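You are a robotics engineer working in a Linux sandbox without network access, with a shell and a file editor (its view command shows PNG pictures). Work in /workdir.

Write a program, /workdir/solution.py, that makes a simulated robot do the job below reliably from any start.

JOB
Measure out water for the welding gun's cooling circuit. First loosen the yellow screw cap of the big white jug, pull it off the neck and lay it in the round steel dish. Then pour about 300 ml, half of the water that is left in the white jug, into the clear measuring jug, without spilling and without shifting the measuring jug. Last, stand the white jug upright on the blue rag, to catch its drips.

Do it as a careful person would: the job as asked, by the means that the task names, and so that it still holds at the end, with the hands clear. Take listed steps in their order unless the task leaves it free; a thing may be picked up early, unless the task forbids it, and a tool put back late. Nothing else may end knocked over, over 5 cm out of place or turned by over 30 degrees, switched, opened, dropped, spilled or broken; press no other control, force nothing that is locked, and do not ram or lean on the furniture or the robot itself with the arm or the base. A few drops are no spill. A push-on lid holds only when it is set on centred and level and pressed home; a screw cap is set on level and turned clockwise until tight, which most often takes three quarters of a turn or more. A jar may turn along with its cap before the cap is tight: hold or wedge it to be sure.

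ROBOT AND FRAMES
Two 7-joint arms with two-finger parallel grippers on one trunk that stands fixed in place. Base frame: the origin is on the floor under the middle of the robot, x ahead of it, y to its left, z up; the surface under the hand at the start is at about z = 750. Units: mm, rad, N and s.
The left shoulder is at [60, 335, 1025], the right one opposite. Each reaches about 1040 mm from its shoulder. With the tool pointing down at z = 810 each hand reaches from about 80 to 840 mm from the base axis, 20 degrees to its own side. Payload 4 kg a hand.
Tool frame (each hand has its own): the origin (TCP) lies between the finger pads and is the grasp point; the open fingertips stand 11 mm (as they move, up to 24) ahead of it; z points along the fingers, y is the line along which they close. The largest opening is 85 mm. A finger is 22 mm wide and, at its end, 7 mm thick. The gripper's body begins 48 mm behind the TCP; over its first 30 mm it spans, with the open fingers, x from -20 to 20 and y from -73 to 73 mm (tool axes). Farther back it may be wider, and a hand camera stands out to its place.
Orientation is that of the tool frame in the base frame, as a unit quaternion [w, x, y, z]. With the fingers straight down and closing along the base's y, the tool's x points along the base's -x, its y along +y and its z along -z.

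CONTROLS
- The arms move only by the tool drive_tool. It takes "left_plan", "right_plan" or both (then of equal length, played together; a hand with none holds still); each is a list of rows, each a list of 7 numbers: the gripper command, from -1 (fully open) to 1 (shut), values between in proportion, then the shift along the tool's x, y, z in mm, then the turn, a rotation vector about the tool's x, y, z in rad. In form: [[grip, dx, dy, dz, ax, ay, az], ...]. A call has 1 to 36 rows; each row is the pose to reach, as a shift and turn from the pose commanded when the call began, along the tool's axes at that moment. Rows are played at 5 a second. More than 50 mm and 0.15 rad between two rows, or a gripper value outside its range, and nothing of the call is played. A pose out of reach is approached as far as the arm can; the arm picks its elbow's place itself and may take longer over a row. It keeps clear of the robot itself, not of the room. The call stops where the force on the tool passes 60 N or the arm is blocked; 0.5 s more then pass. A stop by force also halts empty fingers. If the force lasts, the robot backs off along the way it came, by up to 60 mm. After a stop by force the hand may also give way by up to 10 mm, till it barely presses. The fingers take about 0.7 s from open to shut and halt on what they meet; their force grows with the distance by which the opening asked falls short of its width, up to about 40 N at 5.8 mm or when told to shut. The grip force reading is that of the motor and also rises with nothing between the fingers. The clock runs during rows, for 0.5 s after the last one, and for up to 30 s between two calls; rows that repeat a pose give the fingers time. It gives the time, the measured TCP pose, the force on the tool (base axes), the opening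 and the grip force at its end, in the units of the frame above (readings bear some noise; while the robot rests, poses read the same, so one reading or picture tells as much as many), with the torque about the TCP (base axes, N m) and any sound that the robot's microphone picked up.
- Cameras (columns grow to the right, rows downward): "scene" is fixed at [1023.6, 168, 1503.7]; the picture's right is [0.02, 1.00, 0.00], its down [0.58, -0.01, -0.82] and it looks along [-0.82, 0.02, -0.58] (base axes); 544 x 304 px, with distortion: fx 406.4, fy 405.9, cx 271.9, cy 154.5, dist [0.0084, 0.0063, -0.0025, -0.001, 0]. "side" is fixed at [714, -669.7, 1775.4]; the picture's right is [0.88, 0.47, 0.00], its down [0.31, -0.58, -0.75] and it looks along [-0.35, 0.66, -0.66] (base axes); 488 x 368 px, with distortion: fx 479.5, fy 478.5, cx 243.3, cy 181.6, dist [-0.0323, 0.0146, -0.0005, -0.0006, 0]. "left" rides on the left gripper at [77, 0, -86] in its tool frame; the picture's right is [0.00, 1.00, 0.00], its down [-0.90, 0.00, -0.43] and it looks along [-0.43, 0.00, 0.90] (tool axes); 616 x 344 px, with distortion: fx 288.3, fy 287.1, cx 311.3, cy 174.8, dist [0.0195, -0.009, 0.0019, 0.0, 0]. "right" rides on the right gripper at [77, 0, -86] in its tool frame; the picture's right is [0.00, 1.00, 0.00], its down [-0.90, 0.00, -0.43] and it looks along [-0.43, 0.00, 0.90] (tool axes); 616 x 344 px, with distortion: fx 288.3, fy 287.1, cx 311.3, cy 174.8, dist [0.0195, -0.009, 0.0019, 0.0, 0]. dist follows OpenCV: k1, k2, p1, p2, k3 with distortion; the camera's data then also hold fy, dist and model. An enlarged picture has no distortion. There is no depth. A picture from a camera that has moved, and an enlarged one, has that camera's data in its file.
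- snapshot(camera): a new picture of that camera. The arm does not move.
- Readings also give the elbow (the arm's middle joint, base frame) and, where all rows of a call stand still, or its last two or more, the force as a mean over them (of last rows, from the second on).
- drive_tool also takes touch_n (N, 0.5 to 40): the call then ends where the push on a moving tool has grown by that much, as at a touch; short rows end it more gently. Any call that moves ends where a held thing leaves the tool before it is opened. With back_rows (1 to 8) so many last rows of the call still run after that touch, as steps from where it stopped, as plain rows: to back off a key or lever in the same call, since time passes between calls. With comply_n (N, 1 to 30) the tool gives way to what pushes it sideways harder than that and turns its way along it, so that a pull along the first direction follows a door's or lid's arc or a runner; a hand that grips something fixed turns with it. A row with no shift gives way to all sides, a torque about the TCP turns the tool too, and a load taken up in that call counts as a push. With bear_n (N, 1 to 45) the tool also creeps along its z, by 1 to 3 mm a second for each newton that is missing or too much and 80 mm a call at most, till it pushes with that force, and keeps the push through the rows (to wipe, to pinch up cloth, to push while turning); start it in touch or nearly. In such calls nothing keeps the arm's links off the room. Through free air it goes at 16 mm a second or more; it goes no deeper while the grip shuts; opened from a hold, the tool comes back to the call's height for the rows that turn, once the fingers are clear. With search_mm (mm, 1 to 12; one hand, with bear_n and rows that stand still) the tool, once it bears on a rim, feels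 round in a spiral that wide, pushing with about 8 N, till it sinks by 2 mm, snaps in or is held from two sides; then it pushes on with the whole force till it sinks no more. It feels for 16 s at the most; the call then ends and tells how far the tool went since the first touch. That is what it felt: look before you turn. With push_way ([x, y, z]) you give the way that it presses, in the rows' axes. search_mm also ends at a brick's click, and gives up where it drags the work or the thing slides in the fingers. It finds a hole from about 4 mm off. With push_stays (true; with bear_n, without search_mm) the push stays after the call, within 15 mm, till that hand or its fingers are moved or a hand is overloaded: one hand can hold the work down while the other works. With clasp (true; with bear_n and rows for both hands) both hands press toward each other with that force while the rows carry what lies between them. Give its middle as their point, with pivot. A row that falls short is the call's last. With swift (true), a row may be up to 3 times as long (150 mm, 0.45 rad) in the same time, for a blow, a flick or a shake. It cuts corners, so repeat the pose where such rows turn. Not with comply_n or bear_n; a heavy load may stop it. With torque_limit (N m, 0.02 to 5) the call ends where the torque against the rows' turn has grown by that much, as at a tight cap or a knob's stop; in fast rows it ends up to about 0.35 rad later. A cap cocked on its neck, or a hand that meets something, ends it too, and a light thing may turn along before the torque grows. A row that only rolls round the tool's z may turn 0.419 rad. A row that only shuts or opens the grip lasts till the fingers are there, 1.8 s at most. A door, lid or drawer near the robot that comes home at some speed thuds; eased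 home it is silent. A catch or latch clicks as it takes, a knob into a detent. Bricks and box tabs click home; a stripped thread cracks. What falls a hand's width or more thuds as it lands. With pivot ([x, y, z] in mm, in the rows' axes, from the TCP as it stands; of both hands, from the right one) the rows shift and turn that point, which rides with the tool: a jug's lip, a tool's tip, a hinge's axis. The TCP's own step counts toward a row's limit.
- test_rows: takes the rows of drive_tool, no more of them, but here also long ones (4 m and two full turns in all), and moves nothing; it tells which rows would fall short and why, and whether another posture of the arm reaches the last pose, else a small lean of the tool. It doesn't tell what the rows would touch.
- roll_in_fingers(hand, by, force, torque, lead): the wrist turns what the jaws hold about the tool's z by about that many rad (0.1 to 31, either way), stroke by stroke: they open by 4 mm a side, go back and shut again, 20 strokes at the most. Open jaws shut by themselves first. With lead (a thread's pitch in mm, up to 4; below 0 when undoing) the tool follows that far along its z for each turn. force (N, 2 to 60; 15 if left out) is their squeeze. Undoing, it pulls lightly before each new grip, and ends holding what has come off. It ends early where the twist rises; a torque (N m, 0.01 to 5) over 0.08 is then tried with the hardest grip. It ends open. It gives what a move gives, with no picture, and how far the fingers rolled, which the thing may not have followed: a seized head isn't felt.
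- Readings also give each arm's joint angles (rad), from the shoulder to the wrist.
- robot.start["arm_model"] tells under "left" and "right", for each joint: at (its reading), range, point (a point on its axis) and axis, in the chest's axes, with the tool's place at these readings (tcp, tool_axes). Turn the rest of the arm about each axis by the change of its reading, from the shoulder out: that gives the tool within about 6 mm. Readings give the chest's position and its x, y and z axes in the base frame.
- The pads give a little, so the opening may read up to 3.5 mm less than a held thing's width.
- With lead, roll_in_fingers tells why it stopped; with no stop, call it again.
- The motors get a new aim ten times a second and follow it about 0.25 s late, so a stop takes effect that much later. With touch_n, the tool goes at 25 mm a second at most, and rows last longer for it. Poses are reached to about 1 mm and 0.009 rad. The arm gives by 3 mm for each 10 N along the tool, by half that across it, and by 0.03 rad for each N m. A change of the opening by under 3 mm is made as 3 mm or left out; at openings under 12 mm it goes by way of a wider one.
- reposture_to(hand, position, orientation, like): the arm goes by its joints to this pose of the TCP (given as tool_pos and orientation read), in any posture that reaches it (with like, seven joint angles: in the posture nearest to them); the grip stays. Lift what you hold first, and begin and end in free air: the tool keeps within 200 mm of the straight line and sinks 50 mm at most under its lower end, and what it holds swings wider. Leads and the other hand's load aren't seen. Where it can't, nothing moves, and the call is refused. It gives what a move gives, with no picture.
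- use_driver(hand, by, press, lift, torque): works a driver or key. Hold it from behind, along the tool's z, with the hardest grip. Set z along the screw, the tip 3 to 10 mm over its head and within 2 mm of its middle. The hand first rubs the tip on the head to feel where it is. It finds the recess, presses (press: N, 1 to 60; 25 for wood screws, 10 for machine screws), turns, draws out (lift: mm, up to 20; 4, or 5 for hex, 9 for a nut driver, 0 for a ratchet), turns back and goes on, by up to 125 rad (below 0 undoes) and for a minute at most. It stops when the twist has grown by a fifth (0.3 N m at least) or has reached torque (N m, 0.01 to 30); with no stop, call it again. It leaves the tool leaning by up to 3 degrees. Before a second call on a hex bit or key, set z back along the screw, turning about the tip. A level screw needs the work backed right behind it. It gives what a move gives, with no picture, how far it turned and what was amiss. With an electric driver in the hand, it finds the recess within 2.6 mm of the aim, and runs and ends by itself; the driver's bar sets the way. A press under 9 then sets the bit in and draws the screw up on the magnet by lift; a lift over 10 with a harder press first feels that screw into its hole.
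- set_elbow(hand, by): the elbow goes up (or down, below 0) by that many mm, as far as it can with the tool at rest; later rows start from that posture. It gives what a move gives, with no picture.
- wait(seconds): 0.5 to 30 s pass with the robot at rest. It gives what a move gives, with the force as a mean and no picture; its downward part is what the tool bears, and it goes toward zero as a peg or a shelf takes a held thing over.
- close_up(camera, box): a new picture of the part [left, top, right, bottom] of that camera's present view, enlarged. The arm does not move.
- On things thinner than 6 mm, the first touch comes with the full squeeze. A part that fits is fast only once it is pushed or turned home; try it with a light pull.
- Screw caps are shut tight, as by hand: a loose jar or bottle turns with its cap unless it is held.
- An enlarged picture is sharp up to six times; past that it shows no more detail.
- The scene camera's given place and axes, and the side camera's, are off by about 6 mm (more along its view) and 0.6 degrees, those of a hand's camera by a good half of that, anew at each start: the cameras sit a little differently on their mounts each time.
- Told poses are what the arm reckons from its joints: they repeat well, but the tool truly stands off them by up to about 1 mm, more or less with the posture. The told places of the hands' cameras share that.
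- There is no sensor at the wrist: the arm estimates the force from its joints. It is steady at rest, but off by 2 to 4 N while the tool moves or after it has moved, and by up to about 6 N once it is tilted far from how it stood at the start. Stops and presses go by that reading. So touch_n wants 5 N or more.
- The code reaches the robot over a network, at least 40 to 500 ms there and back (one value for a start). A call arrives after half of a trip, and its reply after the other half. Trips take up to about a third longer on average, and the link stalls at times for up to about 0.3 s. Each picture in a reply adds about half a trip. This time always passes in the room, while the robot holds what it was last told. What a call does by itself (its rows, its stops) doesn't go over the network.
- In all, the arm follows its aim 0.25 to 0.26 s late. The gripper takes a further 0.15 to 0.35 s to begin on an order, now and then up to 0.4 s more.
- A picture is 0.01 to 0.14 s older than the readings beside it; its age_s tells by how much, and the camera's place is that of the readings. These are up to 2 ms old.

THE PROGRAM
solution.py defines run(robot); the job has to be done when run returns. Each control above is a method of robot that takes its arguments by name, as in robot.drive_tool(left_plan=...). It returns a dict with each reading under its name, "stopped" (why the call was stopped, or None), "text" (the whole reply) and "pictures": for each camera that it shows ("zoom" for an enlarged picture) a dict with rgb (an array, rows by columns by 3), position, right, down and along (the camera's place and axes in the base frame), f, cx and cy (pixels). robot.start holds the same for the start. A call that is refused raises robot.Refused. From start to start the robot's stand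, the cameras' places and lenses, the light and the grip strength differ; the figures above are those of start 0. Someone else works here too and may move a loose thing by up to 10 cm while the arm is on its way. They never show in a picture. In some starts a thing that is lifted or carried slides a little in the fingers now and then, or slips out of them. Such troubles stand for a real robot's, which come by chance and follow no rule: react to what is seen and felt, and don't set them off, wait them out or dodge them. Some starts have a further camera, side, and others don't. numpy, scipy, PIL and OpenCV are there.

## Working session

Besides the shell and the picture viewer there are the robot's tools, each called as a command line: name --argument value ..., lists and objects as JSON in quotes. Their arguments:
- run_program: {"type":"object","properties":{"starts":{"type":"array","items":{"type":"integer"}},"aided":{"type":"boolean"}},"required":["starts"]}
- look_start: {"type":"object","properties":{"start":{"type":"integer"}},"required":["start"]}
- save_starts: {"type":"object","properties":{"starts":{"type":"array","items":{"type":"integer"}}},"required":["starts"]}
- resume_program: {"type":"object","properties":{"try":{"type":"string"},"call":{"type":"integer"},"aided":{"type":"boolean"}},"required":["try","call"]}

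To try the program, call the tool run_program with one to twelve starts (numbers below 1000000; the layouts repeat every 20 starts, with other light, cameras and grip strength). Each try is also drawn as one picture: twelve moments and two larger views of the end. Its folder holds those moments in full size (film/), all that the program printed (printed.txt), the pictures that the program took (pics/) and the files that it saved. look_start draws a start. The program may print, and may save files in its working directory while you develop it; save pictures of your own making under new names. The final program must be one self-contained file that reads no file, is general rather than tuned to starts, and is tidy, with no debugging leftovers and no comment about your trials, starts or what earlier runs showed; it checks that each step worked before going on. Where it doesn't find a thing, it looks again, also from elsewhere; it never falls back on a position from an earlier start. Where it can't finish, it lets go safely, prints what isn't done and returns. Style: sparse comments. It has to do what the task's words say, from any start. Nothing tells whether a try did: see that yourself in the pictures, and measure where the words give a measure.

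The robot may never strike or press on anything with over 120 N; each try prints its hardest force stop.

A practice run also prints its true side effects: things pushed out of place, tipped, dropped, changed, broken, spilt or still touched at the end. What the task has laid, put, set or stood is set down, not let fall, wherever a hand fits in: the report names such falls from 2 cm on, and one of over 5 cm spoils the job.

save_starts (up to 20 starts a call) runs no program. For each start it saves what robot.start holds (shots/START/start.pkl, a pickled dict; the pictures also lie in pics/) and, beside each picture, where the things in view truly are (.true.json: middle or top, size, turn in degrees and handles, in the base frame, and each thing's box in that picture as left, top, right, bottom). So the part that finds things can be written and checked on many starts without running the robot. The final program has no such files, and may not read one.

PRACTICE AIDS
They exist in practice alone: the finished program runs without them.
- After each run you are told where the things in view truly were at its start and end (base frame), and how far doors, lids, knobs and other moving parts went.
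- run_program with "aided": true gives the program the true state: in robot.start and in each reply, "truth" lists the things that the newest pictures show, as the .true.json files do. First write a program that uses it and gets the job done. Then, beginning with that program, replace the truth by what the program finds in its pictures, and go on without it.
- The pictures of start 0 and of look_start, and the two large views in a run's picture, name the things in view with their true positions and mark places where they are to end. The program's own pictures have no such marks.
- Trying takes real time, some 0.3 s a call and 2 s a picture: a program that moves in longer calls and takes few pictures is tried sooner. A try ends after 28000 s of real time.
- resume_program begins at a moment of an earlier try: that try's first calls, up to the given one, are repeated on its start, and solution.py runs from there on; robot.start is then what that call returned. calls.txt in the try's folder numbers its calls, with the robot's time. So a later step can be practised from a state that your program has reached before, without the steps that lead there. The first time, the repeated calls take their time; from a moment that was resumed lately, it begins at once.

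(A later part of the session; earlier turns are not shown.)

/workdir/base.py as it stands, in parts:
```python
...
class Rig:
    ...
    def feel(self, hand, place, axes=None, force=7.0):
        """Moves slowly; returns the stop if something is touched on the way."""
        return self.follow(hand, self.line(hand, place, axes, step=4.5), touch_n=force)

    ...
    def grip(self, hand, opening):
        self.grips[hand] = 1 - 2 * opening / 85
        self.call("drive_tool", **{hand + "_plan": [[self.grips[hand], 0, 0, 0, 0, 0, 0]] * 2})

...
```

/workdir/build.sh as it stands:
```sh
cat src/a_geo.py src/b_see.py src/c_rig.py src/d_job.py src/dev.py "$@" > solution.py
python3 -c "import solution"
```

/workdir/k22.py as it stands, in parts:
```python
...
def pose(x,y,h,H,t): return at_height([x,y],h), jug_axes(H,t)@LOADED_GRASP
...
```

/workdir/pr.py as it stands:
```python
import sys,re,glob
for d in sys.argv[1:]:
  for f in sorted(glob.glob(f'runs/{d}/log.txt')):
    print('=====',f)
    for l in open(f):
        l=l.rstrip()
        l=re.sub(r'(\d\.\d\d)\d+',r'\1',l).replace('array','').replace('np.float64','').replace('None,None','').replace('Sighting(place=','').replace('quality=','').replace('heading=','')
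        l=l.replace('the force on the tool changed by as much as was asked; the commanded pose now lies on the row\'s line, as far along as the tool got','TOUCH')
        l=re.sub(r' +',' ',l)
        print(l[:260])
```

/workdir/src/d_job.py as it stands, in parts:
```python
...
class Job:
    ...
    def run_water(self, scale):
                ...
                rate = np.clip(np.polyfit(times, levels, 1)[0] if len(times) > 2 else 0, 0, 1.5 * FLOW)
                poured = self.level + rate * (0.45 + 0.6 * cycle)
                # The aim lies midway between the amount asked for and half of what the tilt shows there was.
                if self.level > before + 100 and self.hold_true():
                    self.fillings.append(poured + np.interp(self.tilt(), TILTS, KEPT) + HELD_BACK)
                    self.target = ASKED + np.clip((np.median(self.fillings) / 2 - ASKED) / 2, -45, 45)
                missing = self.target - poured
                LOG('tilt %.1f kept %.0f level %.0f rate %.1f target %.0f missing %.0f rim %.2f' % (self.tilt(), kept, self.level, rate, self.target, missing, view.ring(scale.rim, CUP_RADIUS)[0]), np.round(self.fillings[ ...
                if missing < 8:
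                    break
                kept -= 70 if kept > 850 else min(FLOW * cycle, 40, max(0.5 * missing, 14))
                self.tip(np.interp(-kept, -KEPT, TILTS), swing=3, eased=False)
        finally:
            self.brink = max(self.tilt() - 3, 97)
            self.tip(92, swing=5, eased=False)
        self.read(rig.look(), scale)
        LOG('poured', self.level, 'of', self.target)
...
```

```bash
cd /workdir && python3 pr.py '041_start*' | sed 's/| w.*//' | awk '/=====/{f=0;print} /lifted/{f=1} f' | grep -vE "mouth \[[^]]*\] 0|arrived|before|spot" | sed 's/(mouth \[[^]]*\]//' | cut -c1-150 | awk '/ T /{n++; if(n%3)next} {print}'
```

```text
===== runs/041_start2/log.txt
137.8 lifted 
141.7 lifted 
 T 152.4 deion[516, 193, 1054]-17.0,75  in hand [ 0. -1. 253.] err [-1. -2. 1.] [ 2. -0. 2.] rot [5. 1. 4.])
152.4 after [0.16, 0.53, -0.94, 1.71, -1.19, -0.24, -0.21] 
158.4 over cup [0.47, 0.78, -0.82, 1.41, -1.22, -0.27, 0.02] 
166.1 gauge [-2.3 11.3 -1. ] 0.74 bar [-70.1 -3.2 163.5] 
166.1 gauge [ 0.7 1. -2.7] 0.79 bar [-71. -3.2 166.3] 
 T 170.0 deion[520, 334, 1006]47.0,89  in hand [ -5. 17. 254.] err [-3. 3. 4.] [-3. -1. 2.] rot [-5. -2. 9.])
170.0 cup from the side [382.7 379.3 750. ] 0.51 
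170.0 floor [382.5 378.3 750. ] rim [[382.7 379.3 894. ]] 0.39 
172.5 strips [21.5 31.8 12. 41.8] [5. 7. 7. 7.] 
172.5 tilt 98.8 kept 1000 level 0 rate 0.0 target 300 missing 300 rim 0.42 [] 
 T 174.0 deion[514, 335, 1008]150.0,100  in hand [ -4. 11. 254.] err [-3. -2. 5.] [-0. -1. 1.] rot [-2. -1. 8.])
174.0 strips [59.8 0.8 64.5 26.5] [3. 4. 9. 4.] 
174.0 tilt 100.6 kept 930 level 0 rate 0.0 target 300 missing 300 rim 0.40 [] 
175.5 strips [40.5 18. 63.5 43.8] [6. 5. 8. 8.] 
175.5 tilt 101.6 kept 860 level 0 rate 0.0 target 300 missing 300 rim 0.42 [] 
177.0 strips [21.5 57.8 63. 45.8] [7. 5. 8. 8.] 
177.0 tilt 102.8 kept 790 level 0 rate 0.0 target 300 missing 300 rim 0.40 [] 
 T 179.4 deion[511, 337, 1009]154.0,103  in hand [ -4. 13. 254.] err [-3. -0. 5.] [-1. -1. 1.] rot [-3. -1. 8.])
179.4 strips [19.8 3.2 64.2 42.2] [5. 6. 6. 7.] 
179.4 tilt 103.5 kept 751 level 0 rate 0.0 target 300 missing 300 rim 0.42 [] 
180.8 strips [21.5 46.2 63. 45.2] [7. 4. 8. 6.] 
180.8 tilt 104.2 kept 711 level 0 rate 0.0 target 300 missing 300 rim 0.41 [] 
183.1 strips [40.2 64.8 66. 43.2] [5. 4. 7. 8.] 
183.1 tilt 104.9 kept 671 level 0 rate 0.0 target 300 missing 300 rim 0.40 [] 
184.6 strips [23. 68.2 12.8 42.8] [4. 4. 8. 7.] 
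184.6 tilt 106.1 kept 631 level 0 rate 0.0 target 300 missing 300 rim 0.40 [] 
 T 186.1 deion[509, 338, 1012]154.0,106  in hand [ -3. 12. 254.] err [-2. -1. 5.] [-0. -1. 1.] rot [-2. -1. 8.])
186.1 strips [62.2 20.2 11.5 41.8] [5. 6. 6. 6.] 
186.1 tilt 106.4 kept 591 level 0 rate 0.0 target 300 missing 300 rim 0.41 [] 
187.6 strips [31.2 32.5 65.2 12.5] [ 8. 11. 9. 6.] 
187.6 tilt 107.5 kept 551 level 0 rate 0.0 target 300 missing 300 rim 0.38 [] 
189.1 strips [58.5 6.8 -0.2 4.8] [ 9. 16. 19. 12.] 
189.1 tilt 108.8 kept 512 level 0 rate 0.0 target 300 missing 300 rim 0.33 [] 
 T 190.7 deion[506, 339, 1014]156.0,109  in hand [ -4. 13. 254.] err [-3. 0. 5.] [-1. -1. 1.] rot [-3. -1. 8.])
190.7 strips [7.8 6.8 6.5 7.2] [27. 28. 24. 27.] 
190.7 tilt 109.5 kept 473 level 22 rate 4.4 target 300 missing 272 rim 0.38 [] 
192.3 strips [ 9.5 10. 12.2 14.2] [20. 37. 31. 42.] 
192.3 tilt 110.8 kept 433 level 53 rate 11.7 target 300 missing 231 rim 0.35 [] 
194.6 strips [17. 19.5 16. 15. ] [40. 36. 24. 39.] 
194.6 tilt 112.1 kept 393 level 93 rate 17.2 target 300 missing 180 rim 0.32 [] 
 T 196.1 deion[502, 341, 1016]157.0,113  in hand [ -4. 12. 254.] err [-3. -2. 5.] [-0. -1. 1.] rot [-2. -2. 8.])
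196.1 strips [20.2 24.2 25. 25.5] [37. 29. 30. 52.] 
196.1 tilt 114.1 kept 353 level 154 rate 23.2 target 300 missing 111 rim 0.33 [] 
197.6 strips [26.8 27.5 27.8 28.2] [27. 34. 31. 49.] 
197.6 tilt 115.4 kept 313 level 176 rate 24.5 target 300 missing 87 rim 0.31 [] 
199.3 strips [32.8 33.2 36.5 33.2] [33. 28. 27. 39.] 
199.3 tilt 117.9 kept 273 level 218 rate 25.4 target 300 missing 46 rim 0.32 [] 
 T 200.8 deion[496, 342, 1021]156.0,118  in hand [ -5. 16. 254.] err [-3. 3. 5.] [-3. -1. 2.] rot [-4. -2. 8.])
200.8 strips [36.5 40. 40.8 40.5] [36. 22. 36. 48.] 
200.8 tilt 119.2 kept 250 level 273 rate 25.2 target 300 missing -8 rim 0.36 [] 
203.3 strips [40.5 40.8 41.2 40.8] [52. 38. 35. 48.] 
203.3 poured 277.08 of 300.0 
 T 210.1 deion[372, 260, 1073]2.0,62  in hand [ -4. 14. 253.] err [-3. 1. 4.] [-2. -1. 1.] rot [-4. -2. 8.])
210.1 after [0.16, 0.53, -0.95, 1.70, -1.21, 0.21, -0.20] 
214.7 upright 
 T 224.7 deion[367, -144, 955]3.0,3  in hand [ 1. 10. 247.] err [ 2. -4. -3.] [2. 2. 2.] rot [0. 1. 9.])
235.1 gauge [-2.3 -3.3 0. ] 0.99 bar [-67.9 -3.1 165.8] 
235.1 gauge [ 0.3 -0.3 0. ] 0.99 bar [-68.2 -3.1 165.7] 
 stop drive_tool 240.8 stopped in row 16 (right hand): TOUCH
240.8 down [ 361. -138.2 757. ] 
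 T 242.4 deion[361, -143, 888]4.0,1
Done, with about 277 ml in the measuring jug.
===== runs/041_start2028/log.txt
125.2 lifted 
128.8 lifted 
 T 138.7 deion[517, 194, 1055]-21.0,75  in hand [ 0. 1. 252.] err [-1. 0. -0.] [0. 0. 1.] rot [3. 2. 3.])
138.7 after [0.15, 0.54, -0.95, 1.71, -1.19, -0.24, -0.21] 
143.3 over cup [0.47, 0.79, -0.83, 1.41, -1.17, -0.28, -0.01] 
 T 148.0 deion[526, 327, 1022]-1.0,87  in hand [ 1. 3. 251.] err [ 0. 1. -1.] [-0. 0. 1.] rot [3. 2. 3.])
150.4 gauge [ 4. -0.7 -4. ] 0.81 bar [-72.8 -3. 164.9] 
150.4 gauge [0. 0. 0.] 0.81 bar [-72.8 -3. 164.9] 
 T 152.6 deion[520, 330, 1009]58.0,90  in hand [ 1. 1. 252.] err [-5. 1. 4.] [0. 0. 2.] rot [3. 2. 4.])
152.6 cup from the side [382.7 379.7 750. ] 0.49 
152.6 floor [383. 378.3 750. ] rim [[382.7 379.7 894. ]] 0.33 
154.7 strips [17.2 3. 63.2 5.5] [3. 6. 4. 5.] 
154.7 tilt 99.3 kept 1000 level 0 rate 0.0 target 300 missing 300 rim 0.31 [] 
 T 155.6 deion[514, 331, 1012]152.0,100  in hand [ 0. -1. 251.] err [-5. -1. 3.] [ 1. -0. 1.] rot [4. 1. 3.])
155.6 strips [-0.2 2.8 0.2 39.2] [5. 5. 5. 4.] 
155.6 tilt 100.2 kept 930 level 0 rate 0.0 target 300 missing 300 rim 0.31 [] 
156.8 strips [19.5 2. 62. 38.8] [3. 7. 4. 4.] 
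156.8 tilt 101.8 kept 860 level 0 rate 0.0 target 300 missing 300 rim 0.33 [] 
157.8 strips [70. 3. 27.5 69. ] [3. 6. 4. 6.] 
157.8 tilt 102.7 kept 790 level 0 rate 0.0 target 300 missing 300 rim 0.34 [] 
 T 158.7 deion[512, 332, 1014]154.0,104  in hand [ 2. -0. 251.] err [-4. -1. 3.] [1. 0. 1.] rot [4. 2. 4.])
158.7 strips [68.8 2.8 63.5 19. ] [4. 6. 5. 5.] 
158.7 tilt 103.4 kept 763 level 0 rate 0.0 target 300 missing 300 rim 0.32 [] 
159.7 strips [10.8 3. 46.2 47.8] [5. 4. 4. 5.] 
159.7 tilt 104.0 kept 736 level 0 rate 0.0 target 300 missing 300 rim 0.32 [] 
160.6 strips [18. 61. 58.8 39. ] [4. 4. 2. 5.] 
160.6 tilt 104.3 kept 711 level 0 rate 0.0 target 300 missing 300 rim 0.32 [] 
161.6 strips [62. 4.2 62.2 65.2] [5. 6. 4. 5.] 
161.6 tilt 104.6 kept 687 level 0 rate 0.0 target 300 missing 300 rim 0.32 [] 
162.5 strips [61. 3.5 13. 21. ] [3. 7. 5. 4.] 
162.5 tilt 105.4 kept 662 level 0 rate 0.0 target 300 missing 300 rim 0.31 [] 
163.4 strips [70.2 3.5 11.5 38.8] [4. 9. 5. 4.] 
163.4 tilt 105.5 kept 637 level 0 rate 0.0 target 300 missing 300 rim 0.31 [] 
164.5 strips [64.2 3.8 27.5 39.5] [4. 7. 6. 4.] 
164.5 tilt 106.1 kept 613 level 0 rate 0.0 target 300 missing 300 rim 0.29 [] 
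 T 165.5 deion[509, 333, 1015]155.0,107  in hand [ 1. -0. 252.] err [-4. -1. 4.] [1. 0. 1.] rot [4. 2. 4.])
165.5 strips [62.5 3.8 11.5 5.5] [4. 9. 8. 5.] 
165.5 tilt 106.7 kept 588 level 0 rate 0.0 target 300 missing 300 rim 0.29 [] 
166.4 strips [28.2 3.8 27.2 18.5] [ 3. 10. 4. 4.] 
166.4 tilt 107.0 kept 562 level 0 rate 0.0 target 300 missing 300 rim 0.31 [] 
167.4 strips [-0.2 2. 3.8 6.5] [15. 18. 16. 6.] 
167.4 tilt 108.1 kept 536 level 0 rate 0.0 target 300 missing 300 rim 0.28 [] 
168.4 strips [ 6.5 5.5 -0.2 1.5] [19. 20. 12. 15.] 
168.4 tilt 108.4 kept 511 level 0 rate 0.0 target 300 missing 300 rim 0.28 [] 
169.3 strips [9. 8.2 6. 4.2] [35. 32. 13. 19.] 
169.3 tilt 109.5 kept 486 level 32 rate 9.6 target 300 missing 258 rim 0.24 [] 
170.2 strips [11.2 11.8 13. 16.8] [37. 29. 28. 28.] 
170.2 tilt 109.8 kept 461 level 62 rate 23.3 target 300 missing 214 rim 0.24 [] 
 T 171.2 deion[505, 335, 1019]156.0,111  in hand [ 1. -0. 252.] err [-5. -1. 4.] [1. 0. 1.] rot [4. 2. 3.])
171.2 strips [13.2 14.5 14.8 15.5] [29. 30. 31. 35.] 
171.2 tilt 110.5 kept 436 level 79 rate 28.8 target 300 missing 192 rim 0.24 [] 
173.0 strips [17.5 19. 20.5 21.2] [42. 35. 28. 42.] 
173.0 tilt 112.0 kept 412 level 118 rate 22.4 target 298 missing 154 rim 0.25 [594.] 
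173.9 strips [20.5 19.8 20.5 20.5] [32. 33. 29. 44.] 
173.9 tilt 112.5 kept 380 level 123 rate 17.3 target 297 missing 153 rim 0.24 [581.] 
 T 174.9 deion[502, 337, 1021]157.0,114  in hand [ 1. 0. 251.] err [-5. -0. 3.] [1. 0. 1.] rot [4. 2. 4.])
174.9 strips [23. 23. 23.5 24.8] [19. 33. 30. 36.] 
174.9 tilt 114.2 kept 348 level 144 rate 16.9 target 295 missing 131 rim 0.23 [558.] 
175.8 strips [25.2 27.2 29.2 30.2] [26. 34. 33. 38.] 
175.8 tilt 115.2 kept 316 level 181 rate 22.4 target 295 missing 91 rim 0.24 [576.] 
176.8 strips [29.8 32.8 32.8 31.8] [24. 34. 27. 44.] 
176.8 tilt 116.9 kept 292 level 211 rate 31.2 target 295 missing 52 rim 0.23 [584.] 
 T 177.8 deion[496, 337, 1025]157.0,118  in hand [ 1. -1. 251.] err [-5. -2. 3.] [ 1. -0. 1.] rot [5. 1. 3.])
177.8 strips [31.5 35.8 37. 37.5] [21. 24. 34. 45.] 
177.8 tilt 118.3 kept 267 level 242 rate 33.3 target 296 missing 20 rim 0.26 [591.] 
178.7 strips [37.2 40.2 41.8 40.5] [40. 27. 30. 48.] 
178.7 tilt 119.3 kept 253 level 274 rate 31.9 target 296 missing -11 rim 0.24 [605.] 
180.7 strips [39.8 40.2 40.8 40.2] [44. 37. 35. 44.] 
180.7 poured 272.91 of 295.94 
 T 183.4 deion[517, 193, 1054]-21.0,75  in hand [ 0. -1. 252.] err [-5. -2. 3.] [ 1. -0. 1.] rot [4. 1. 3.])
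186.6 after [0.15, 0.54, -0.97, 1.71, -1.25, 0.19, -0.14] 
191.0 upright 
 T 197.3 deion[371, -148, 1049]2.0,5  in hand [ 5. 12. 246.] err [ 0. 11. -3.] [-2. 3. 5.] rot [1. 5. 7.])
207.6 gauge [-2.3 -6.7 0. ] 0.98 bar [-68.9 -2.9 163.6] 
207.6 gauge [0. 0. 0.] 0.98 bar [-68.9 -2.9 163.6] 
 stop drive_tool 212.1 stopped in row 14 (right hand): TOUCH
 T 212.1 deion[367, -147, 891]4.0,5  in hand [ 4. 11. 242.] err [ 1. 16. -8.] [-4. 2. 7.] rot [1. 5. 7.]) shop [359, -141, 753]
212.1 down [ 362.2 -140. 764.2] 
 T 218.0 deion[371, -158, 888]4.0,0
Done, with about 273 ml in the measuring jug.
===== runs/041_start21/log.txt
138.2 lifted 
142.1 lifted 
 T 152.9 deion[516, 194, 1055]-20.0,75  in hand [ -0. 0. 252.] err [-1. -1. -0.] [1. 0. 1.] rot [4. 2. 4.])
152.9 after [0.16, 0.53, -0.95, 1.71, -1.21, -0.25, -0.20] 
158.9 over cup [0.49, 0.80, -0.80, 1.35, -1.25, -0.35, 0.02] 
166.7 gauge [ 0. 0. -0.7] 0.82 bar [-69. -3. 161.7] 
166.7 gauge [0. 0. 0.] 0.82 bar [-69. -3. 161.7] 
 T 170.3 deion[562, 317, 1006]59.0,90  in hand [ -0. -1. 251.] err [-1. -2. -0.] [2. 0. 1.] rot [5. 2. 3.])
170.3 cup from the side [427. 384.7 750. ] 0.55 
170.3 floor [427.2 384.3 750. ] rim [[427. 384.7 894. ]] 0.43 
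172.9 strips [11.8 3.8 20.2 31.5] [5. 5. 7. 6.] 
172.9 tilt 99.2 kept 1000 level 0 rate 0.0 target 300 missing 300 rim 0.45 [] 
174.6 strips [46.5 4.5 62.5 66.5] [ 6. 11. 8. 6.] 
174.6 tilt 100.7 kept 930 level 0 rate 0.0 target 300 missing 300 rim 0.42 [] 
 T 176.2 deion[557, 320, 1012]149.0,101  in hand [ -1. -1. 251.] err [-3. -2. -0.] [ 2. -0. 1.] rot [5. 1. 4.])
176.2 strips [ 3.8 5. 48.2 65.2] [6. 8. 5. 7.] 
176.2 tilt 101.5 kept 860 level 0 rate 0.0 target 300 missing 300 rim 0.44 [] 
177.8 strips [36.5 4.5 28.8 32.2] [ 4. 10. 7. 5.] 
177.8 tilt 102.6 kept 790 level 0 rate 0.0 target 300 missing 300 rim 0.45 [] 
179.3 strips [ 3. 4.8 28.8 31.2] [ 6. 10. 6. 6.] 
179.3 tilt 103.9 kept 750 level 0 rate 0.0 target 300 missing 300 rim 0.43 [] 
180.9 strips [ 2. 4.8 3.5 45.2] [4. 8. 8. 5.] 
180.9 tilt 104.2 kept 710 level 0 rate 0.0 target 300 missing 300 rim 0.42 [] 
 T 182.5 deion[553, 322, 1014]149.0,105  in hand [ -1. 0. 252.] err [-2. -1. 0.] [1. 0. 1.] rot [4. 1. 4.])
182.5 strips [26.2 5. 61.5 -0.2] [ 6. 10. 5. 7.] 
182.5 tilt 105.1 kept 670 level 0 rate 0.0 target 300 missing 300 rim 0.43 [] 
184.1 strips [ 3.8 4. 29.2 9.8] [ 6. 10. 8. 4.] 
184.1 tilt 106.0 kept 630 level 0 rate 0.0 target 300 missing 300 rim 0.44 [] 
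185.6 strips [ 5. 14.8 3.2 3.5] [ 7. 9. 17. 13.] 
185.6 tilt 106.6 kept 590 level 0 rate 0.0 target 300 missing 300 rim 0.42 [] 
187.1 strips [22.8 4.8 29.2 65.8] [ 8. 11. 6. 7.] 
187.1 tilt 107.4 kept 550 level 0 rate 0.0 target 300 missing 300 rim 0.42 [] 
 T 188.7 deion[550, 323, 1015]150.0,108  in hand [ -2. 2. 252.] err [-3. 0. 0.] [ 0. -1. 1.] rot [3. 1. 3.])
188.7 strips [8.2 7.8 7.8 8.2] [25. 27. 29. 17.] 
188.7 tilt 108.6 kept 510 level 30 rate 5.9 target 300 missing 262 rim 0.40 [] 
190.5 strips [12.2 11.2 12. 14.8] [33. 28. 23. 37.] 
190.5 tilt 109.8 kept 470 level 61 rate 13.1 target 300 missing 221 rim 0.40 [] 
 T 192.1 deion[547, 325, 1017]150.0,111  in hand [ 0. -0. 252.] err [-1. -1. -0.] [1. 0. 1.] rot [4. 2. 4.])
192.1 strips [15. 15.8 17.2 17.2] [42. 34. 30. 45.] 
192.1 tilt 110.7 kept 430 level 93 rate 18.5 target 300 missing 180 rim 0.38 [] 
193.6 strips [17.5 22.5 21.2 21.2] [28. 35. 36. 48.] 
193.6 tilt 112.4 kept 390 level 129 rate 20.1 target 299 missing 142 rim 0.38 [597.] 
195.9 strips [26.8 29.2 29.2 26.8] [37. 36. 35. 39.] 
195.9 tilt 113.9 kept 350 level 179 rate 22.1 target 302 missing 89 rim 0.40 [615.] 
 T 197.5 deion[543, 326, 1021]151.0,116  in hand [ -0. -1. 251.] err [-2. -2. -1.] [ 2. -0. 1.] rot [5. 1. 4.])
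197.5 strips [30.2 31.8 35.5 34.8] [38. 36. 33. 48.] 
197.5 tilt 115.8 kept 310 level 218 rate 23.0 target 303 missing 50 rim 0.35 [613.] 
199.1 strips [35.8 38. 39.2 38.2] [41. 27. 28. 47.] 
199.1 tilt 117.4 kept 285 level 255 rate 23.1 target 304 missing 13 rim 0.39 [621.] 
200.7 strips [39.5 39.8 39.8 38.8] [36. 30. 33. 51.] 
200.7 tilt 117.8 kept 271 level 268 rate 18.9 target 304 missing 9 rim 0.41 [618.] 
 T 202.3 deion[539, 329, 1024]152.0,119  in hand [ -0. 1. 251.] err [-2. -1. -0.] [1. 0. 1.] rot [4. 2. 3.])
202.3 strips [41.2 40.5 42. 43. ] [49. 31. 40. 60.] 
202.3 tilt 118.8 kept 257 level 284 rate 13.2 target 304 missing 1 rim 0.40 [609.] 
204.8 strips [43.2 43.2 43.8 43.5] [51. 38. 42. 50.] 
204.8 poured 298.95 of 303.56 
 T 212.5 deion[375, 260, 1074]-5.0,63  in hand [ -3. 6. 253.] err [-4. 5. 1.] [-3. -2. 3.] rot [ 0. -1. 5.])
212.5 after [0.15, 0.54, -0.97, 1.70, -1.21, 0.19, -0.19] 
217.5 upright 
 T 227.0 deion[412, -138, 956]3.0,4  in hand [ -1. 9. 251.] err [-2. 8. -1.] [-4. -0. 3.] rot [-1. 1. 5.])
236.8 gauge [-4.7 8.3 0. ] 0.99 bar [-66.8 -3.2 162.8] 
236.8 gauge [-0.3 0.3 0. ] 0.98 bar [-66.5 -3.2 162.8] 
 stop drive_tool 242.8 stopped in row 16 (right hand): TOUCH
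242.8 down [ 410.8 -136.6 755.4] 
Done, with about 299 ml in the measuring jug.
```

```bash
cd /workdir && for f in runs/0[2-4]*/log.txt; do grep -q poured $f && echo $f $(grep -B3 poured $f | grep -E "tilt|poured" | sed 's/| w.*//; s/rim.*//' | tr '\n' ' '); done; cat runs/03[01]*/printed.txt | grep Done; grep -n "def read_level" -A32 src/b_see.py
```

```text
runs/022_start7/log.txt 262.4 tilt 120.0 kept 238 level 288 rate 11.7 target 295 missing -7 264.9 poured 297.9166666666667 of 295.05383048225934
runs/029_start20/log.txt 190.1 tilt 122.4 kept 202 level 279 rate 27.1 target 284 missing -25 192.4 poured 298.9583333333333 of 284.3845538784656
runs/029_start21/log.txt 249.8 tilt 117.6 kept 283 level 256 rate 30.5 target 300 missing 2 252.4 poured 244.40298507462688 of 300.43250153680594 264.8 tilt 118.7 kept 255 level 291 rate 4.8 target 300 missing 3 268.1 poured 296.875 of 300.43250153680594
runs/041_start2/log.txt 200.8 tilt 119.2 kept 250 level 273 rate 25.2 target 300 missing -8 203.3 poured 277.0833333333333 of 300.0
runs/041_start2028/log.txt 178.7 tilt 119.3 kept 253 level 274 rate 31.9 target 296 missing -11 180.7 poured 272.9166666666667 of 295.94284354210964
runs/041_start21/log.txt 202.3 tilt 118.8 kept 257 level 284 rate 13.2 target 304 missing 1 204.8 poured 298.9583333333333 of 303.5680096344
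Done, with about 297 ml in the measuring jug.
Done, with about 303 ml in the measuring jug.
Done, with about 289 ml in the measuring jug.
Done, with about 272 ml in the measuring jug.
Done, with about 298 ml in the measuring jug.
Done, with about 280 ml in the measuring jug.
Done, with about 296 ml in the measuring jug.
Done, with about 289 ml in the measuring jug.
Done, with about 274 ml in the measuring jug.
Done, with about 295 ml in the measuring jug.
Done, with about 268 ml in the measuring jug.
222:def read_level(wall, empty):
223-    """The water in ml, by how high it pales the wall; None if no waterline is plain."""
224-    weight = np.clip(empty - 0.05, 0, 0.1)
225-    paler = (weight * np.clip(1 - wall / np.maximum(empty, 0.05), -0.2, 1.2)).sum(2) / (weight.sum(2) + 0.05)
226-    steps = np.array([np.convolve(strip, np.repeat([-1, 0, 1], [14, 3, 14]) / 14, "valid") for strip in paler.T])
227-    heights = WALL_HEIGHTS[steps.argmax(1) + 15][steps.max(1) > 0.16]
228-    LOG('strips', WALL_HEIGHTS[steps.argmax(1) + 15], (100 * steps.max(1)).round())
229-    agreeing = heights[(abs(heights[:, None] - heights) < 6).sum(1) > 1]
230-    return float(np.interp(np.median(agreeing), *CUP_SCALE)) if len(agreeing) >= 3 else None
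```

```bash
cd /workdir && sed -i 's/if missing < 8:/if missing < 0:/' src/d_job.py && cat > src/x7.py <<'E'
_lj = Job.lift_jug
def _lift(self):
    rig = self.rig
    rig.grip("right", 36)
    rig.feel("right", rig.pose("right")[0] + 25 * Z, force=6)
    rig.grip("right", 0)
    _lj(self)
Job.lift_jug = _lift
E
sh build.sh src/x7.py
```

```text
(no output)
```

run_program --starts '[2028,21,20]' --aided true

```text
start 2028: the program ran to its end; ended at 400 s after 304 calls; force stops 0; side effects: none; picture: runs/042_start2028/film.png
truly, at the start (base frame, mm): deionised water jug middle [400.0, 100.0, 884.0], turned -90.0 degrees; measuring jug middle [395.0, 380.0, 822.0], turned 0.0 degrees; shop rag middle [363.0, -142.0, 753.0], its own corners [[266.0, -48.0, 753.0], [267.0, -233.0, 753.0], [453.0, -233.0, 755.0], [453.0, -48.0, 753.0]], 100% lying open; lid middle [400.0, 100.0, 1010.0], turned -90.0 degrees; marker pen middle [518.0, -140.0, 759.0], turned -95.0 degrees; worn electrode cap middle [580.0, -35.0, 761.0], turned -90.0 degrees; worn electrode cap middle [580.0, -125.0, 761.0], turned -90.0 degrees; reinforcing bracket middle [560.0, 42.0, 775.0], turned -83.0 degrees; worn electrode cap middle [600.0, -80.0, 761.0], turned -90.0 degrees; reinforcing bracket middle [556.0, 114.0, 775.0], turned -88.0 degrees; blue bracket tray middle [560.0, 150.0, 759.0], turned -90.0 degrees; yellow toggle lever middle [876.0, 16.0, 993.0], turned to -0.1 degrees (shut 0.0, open 60.0)
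truly, at the end (base frame, mm): deionised water jug middle [360.0, -120.0, 888.0], turned 0.0 degrees; measuring jug middle [395.0, 380.0, 822.0], turned 0.0 degrees; shop rag middle [363.0, -142.0, 753.0], its own corners [[266.0, -48.0, 753.0], [267.0, -233.0, 753.0], [453.0, -234.0, 755.0], [453.0, -49.0, 753.0]], 100% lying open; marker pen middle [518.0, -140.0, 759.0], turned -95.0 degrees; worn electrode cap middle [580.0, -125.0, 761.0], turned -90.0 degrees; worn electrode cap middle [600.0, -80.0, 761.0], turned -90.0 degrees; clamp switch middle [391.0, -530.0, 839.0], turned to 0.0 degrees (shut 0.0, open 60.0); worn electrode cap middle [580.0, -35.0, 761.0], turned -90.0 degrees; blue reset button middle [305.0, -530.0, 834.0], slid to -0.0 (shut 0.0, open 4.0); reinforcing bracket middle [560.0, 42.0, 775.0], turned -83.0 degrees; weld switch middle [391.0, -605.0, 839.0], turned to 0.0 degrees (shut 0.0, open 60.0); zero count button middle [305.0, -605.0, 834.0], slid to -0.0 (shut 0.0, open 4.0); reinforcing bracket middle [556.0, 114.0, 775.0], turned -88.0 degrees; program dial middle [391.0, -680.0, 839.0], turned to 0.0 degrees (shut 0.0, open 90.0)
truly, parts that move: yellow toggle lever turns from 0 (shut) to 60 (open) degrees: -0.1 at the start, -0.1 to -0.1 on the way, -0.1 at the end; clamp switch turns from 0 (shut) to 60 (open) degrees: 0 at the start, 0 to 0 on the way, 0 at the end; blue reset button slides from 0 (shut) to 4 (open) mm: -0 at the start, -0 to -0 on the way, -0 at the end; blue air valve turns from 0 (shut) to 90 (open) degrees: 0 at the start, 0 to 0 on the way, 0 at the end; weld switch turns from 0 (shut) to 60 (open) degrees: 0 at the start, 0 to 0 on the way, 0 at the end; zero count button slides from 0 (shut)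 to 4 (open) mm: -0 at the start, -0 to -0 on the way, -0 at the end; program dial turns from 0 (shut) to 90 (open) degrees: 0 at the start, 0 to 0 on the way, 0 at the end
Setback: the white jug has slid too far in the fingers
Done, with about 295 ml in the measuring jug.

start 21: the program ran to its end; ended at 265 s after 125 calls; force stops 0; side effects: none; picture: runs/042_start21/film.png
truly, at the start (base frame, mm): deionised water jug middle [450.0, 100.0, 884.0], turned -90.0 degrees; measuring jug middle [445.0, 380.0, 822.0], turned 0.0 degrees; shop rag middle [413.0, -142.0, 753.0], its own corners [[316.0, -48.0, 753.0], [317.0, -233.0, 753.0], [503.0, -233.0, 755.0], [503.0, -48.0, 753.0]], 100% lying open; lid middle [450.0, 100.0, 1010.0], turned -90.0 degrees; marker pen middle [568.0, -140.0, 759.0], turned -95.0 degrees
truly, at the end (base frame, mm): deionised water jug middle [405.0, -118.0, 888.0], turned 0.0 degrees; measuring jug middle [445.0, 380.0, 822.0], turned 0.0 degrees; shop rag middle [413.0, -143.0, 753.0], its own corners [[317.0, -48.0, 753.0], [318.0, -233.0, 753.0], [503.0, -234.0, 755.0], [503.0, -49.0, 753.0]], 100% lying open; marker pen middle [568.0, -140.0, 759.0], turned -95.0 degrees; worn electrode cap middle [630.0, -125.0, 761.0], turned -90.0 degrees; worn electrode cap middle [650.0, -80.0, 761.0], turned -90.0 degrees; clamp switch middle [441.0, -530.0, 839.0], turned to 0.0 degrees (shut 0.0, open 60.0); worn electrode cap middle [630.0, -35.0, 761.0], turned -90.0 degrees; blue reset button middle [355.0, -530.0, 834.0], slid to -0.0 (shut 0.0, open 4.0); reinforcing bracket middle [610.0, 42.0, 775.0], turned -83.0 degrees; weld switch middle [441.0, -605.0, 839.0], turned to 0.0 degrees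 (shut 0.0, open 60.0); zero count button middle [355.0, -605.0, 834.0], slid to -0.0 (shut 0.0, open 4.0); reinforcing bracket middle [606.0, 114.0, 775.0], turned -88.0 degrees; program dial middle [441.0, -680.0, 839.0], turned to 0.0 degrees (shut 0.0, open 90.0)
truly, parts that move: clamp switch turns from 0 (shut) to 60 (open) degrees: 0 at the start, 0 to 0 on the way, 0 at the end; blue reset button slides from 0 (shut) to 4 (open) mm: -0 at the start, -0 to -0 on the way, -0 at the end; green cooling water valve turns from 0 (shut) to 90 (open) degrees: 0 at the start, 0 to 0 on the way, 0 at the end; blue air valve turns from 0 (shut) to 90 (open) degrees: 0 at the start, 0 to 0 on the way, 0 at the end; weld switch turns from 0 (shut) to 60 (open) degrees: 0 at the start, 0 to 0 on the way, 0 at the end; zero count button slides from 0 (shut) to 4 (open) mm: -0 at the start, -0 to -0 on the way, -0 at the end; program dial turns from 0 (shut) to 90 (open) degrees: 0 at the start, 0 to 0 on the way, 0 at the end
Done, with about 299 ml in the measuring jug.

start 20: the program ran to its end; ended at 246 s after 131 calls; force stops 0; side effects: none; picture: runs/042_start20/film.png
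truly, at the start (base frame, mm): deionised water jug middle [450.0, 150.0, 884.0], turned -90.0 degrees; measuring jug middle [445.0, 430.0, 822.0], turned 0.0 degrees; shop rag middle [413.0, -92.0, 753.0], its own corners [[316.0, 2.0, 753.0], [317.0, -183.0, 753.0], [503.0, -183.0, 755.0], [503.0, 2.0, 753.0]], 100% lying open; lid middle [450.0, 150.0, 1010.0], turned -90.0 degrees
truly, at the end (base frame, mm): deionised water jug middle [401.0, -63.0, 888.0], turned -1.0 degrees; measuring jug middle [445.0, 430.0, 822.0], turned 0.0 degrees; shop rag middle [413.0, -92.0, 753.0], its own corners [[317.0, 3.0, 753.0], [317.0, -183.0, 753.0], [503.0, -184.0, 755.0], [503.0, 1.0, 753.0]], 100% lying open; marker pen middle [568.0, -90.0, 759.0], turned -95.0 degrees; worn electrode cap middle [630.0, -75.0, 761.0], turned -90.0 degrees; worn electrode cap middle [650.0, -30.0, 761.0], turned -90.0 degrees; clamp switch middle [441.0, -480.0, 839.0], turned to 0.0 degrees (shut 0.0, open 60.0); worn electrode cap middle [630.0, 15.0, 761.0], turned -90.0 degrees; blue reset button middle [355.0, -480.0, 834.0], slid to -0.0 (shut 0.0, open 4.0); reinforcing bracket middle [610.0, 92.0, 775.0], turned -83.0 degrees; weld switch middle [441.0, -555.0, 839.0], turned to 0.0 degrees (shut 0.0, open 60.0); zero count button middle [355.0, -555.0, 834.0], slid to -0.0 (shut 0.0, open 4.0); reinforcing bracket middle [606.0, 164.0, 775.0], turned -88.0 degrees; program dial middle [441.0, -630.0, 839.0], turned to 0.0 degrees (shut 0.0, open 90.0)
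truly, parts that move: clamp switch turns from 0 (shut) to 60 (open) degrees: 0 at the start, 0 to 0 on the way, 0 at the end; blue reset button slides from 0 (shut) to 4 (open) mm: -0 at the start, -0 to -0 on the way, -0 at the end; weld switch turns from 0 (shut) to 60 (open) degrees: 0 at the start, 0 to 0 on the way, 0 at the end; zero count button slides from 0 (shut) to 4 (open) mm: -0 at the start, -0 to -0 on the way, -0 at the end; yellow toggle lever turns from 0 (shut) to 60 (open) degrees: -0.1 at the start, -0.1 to -0.1 on the way, -0.1 at the end; blue air valve turns from 0 (shut) to 90 (open) degrees: 0 at the start, 0 to 0 on the way, 0 at the end; program dial turns from 0 (shut) to 90 (open) degrees: 0 at the start, 0 to 0 on the way, 0 at the end
Done, with about 306 ml in the measuring jug.
```

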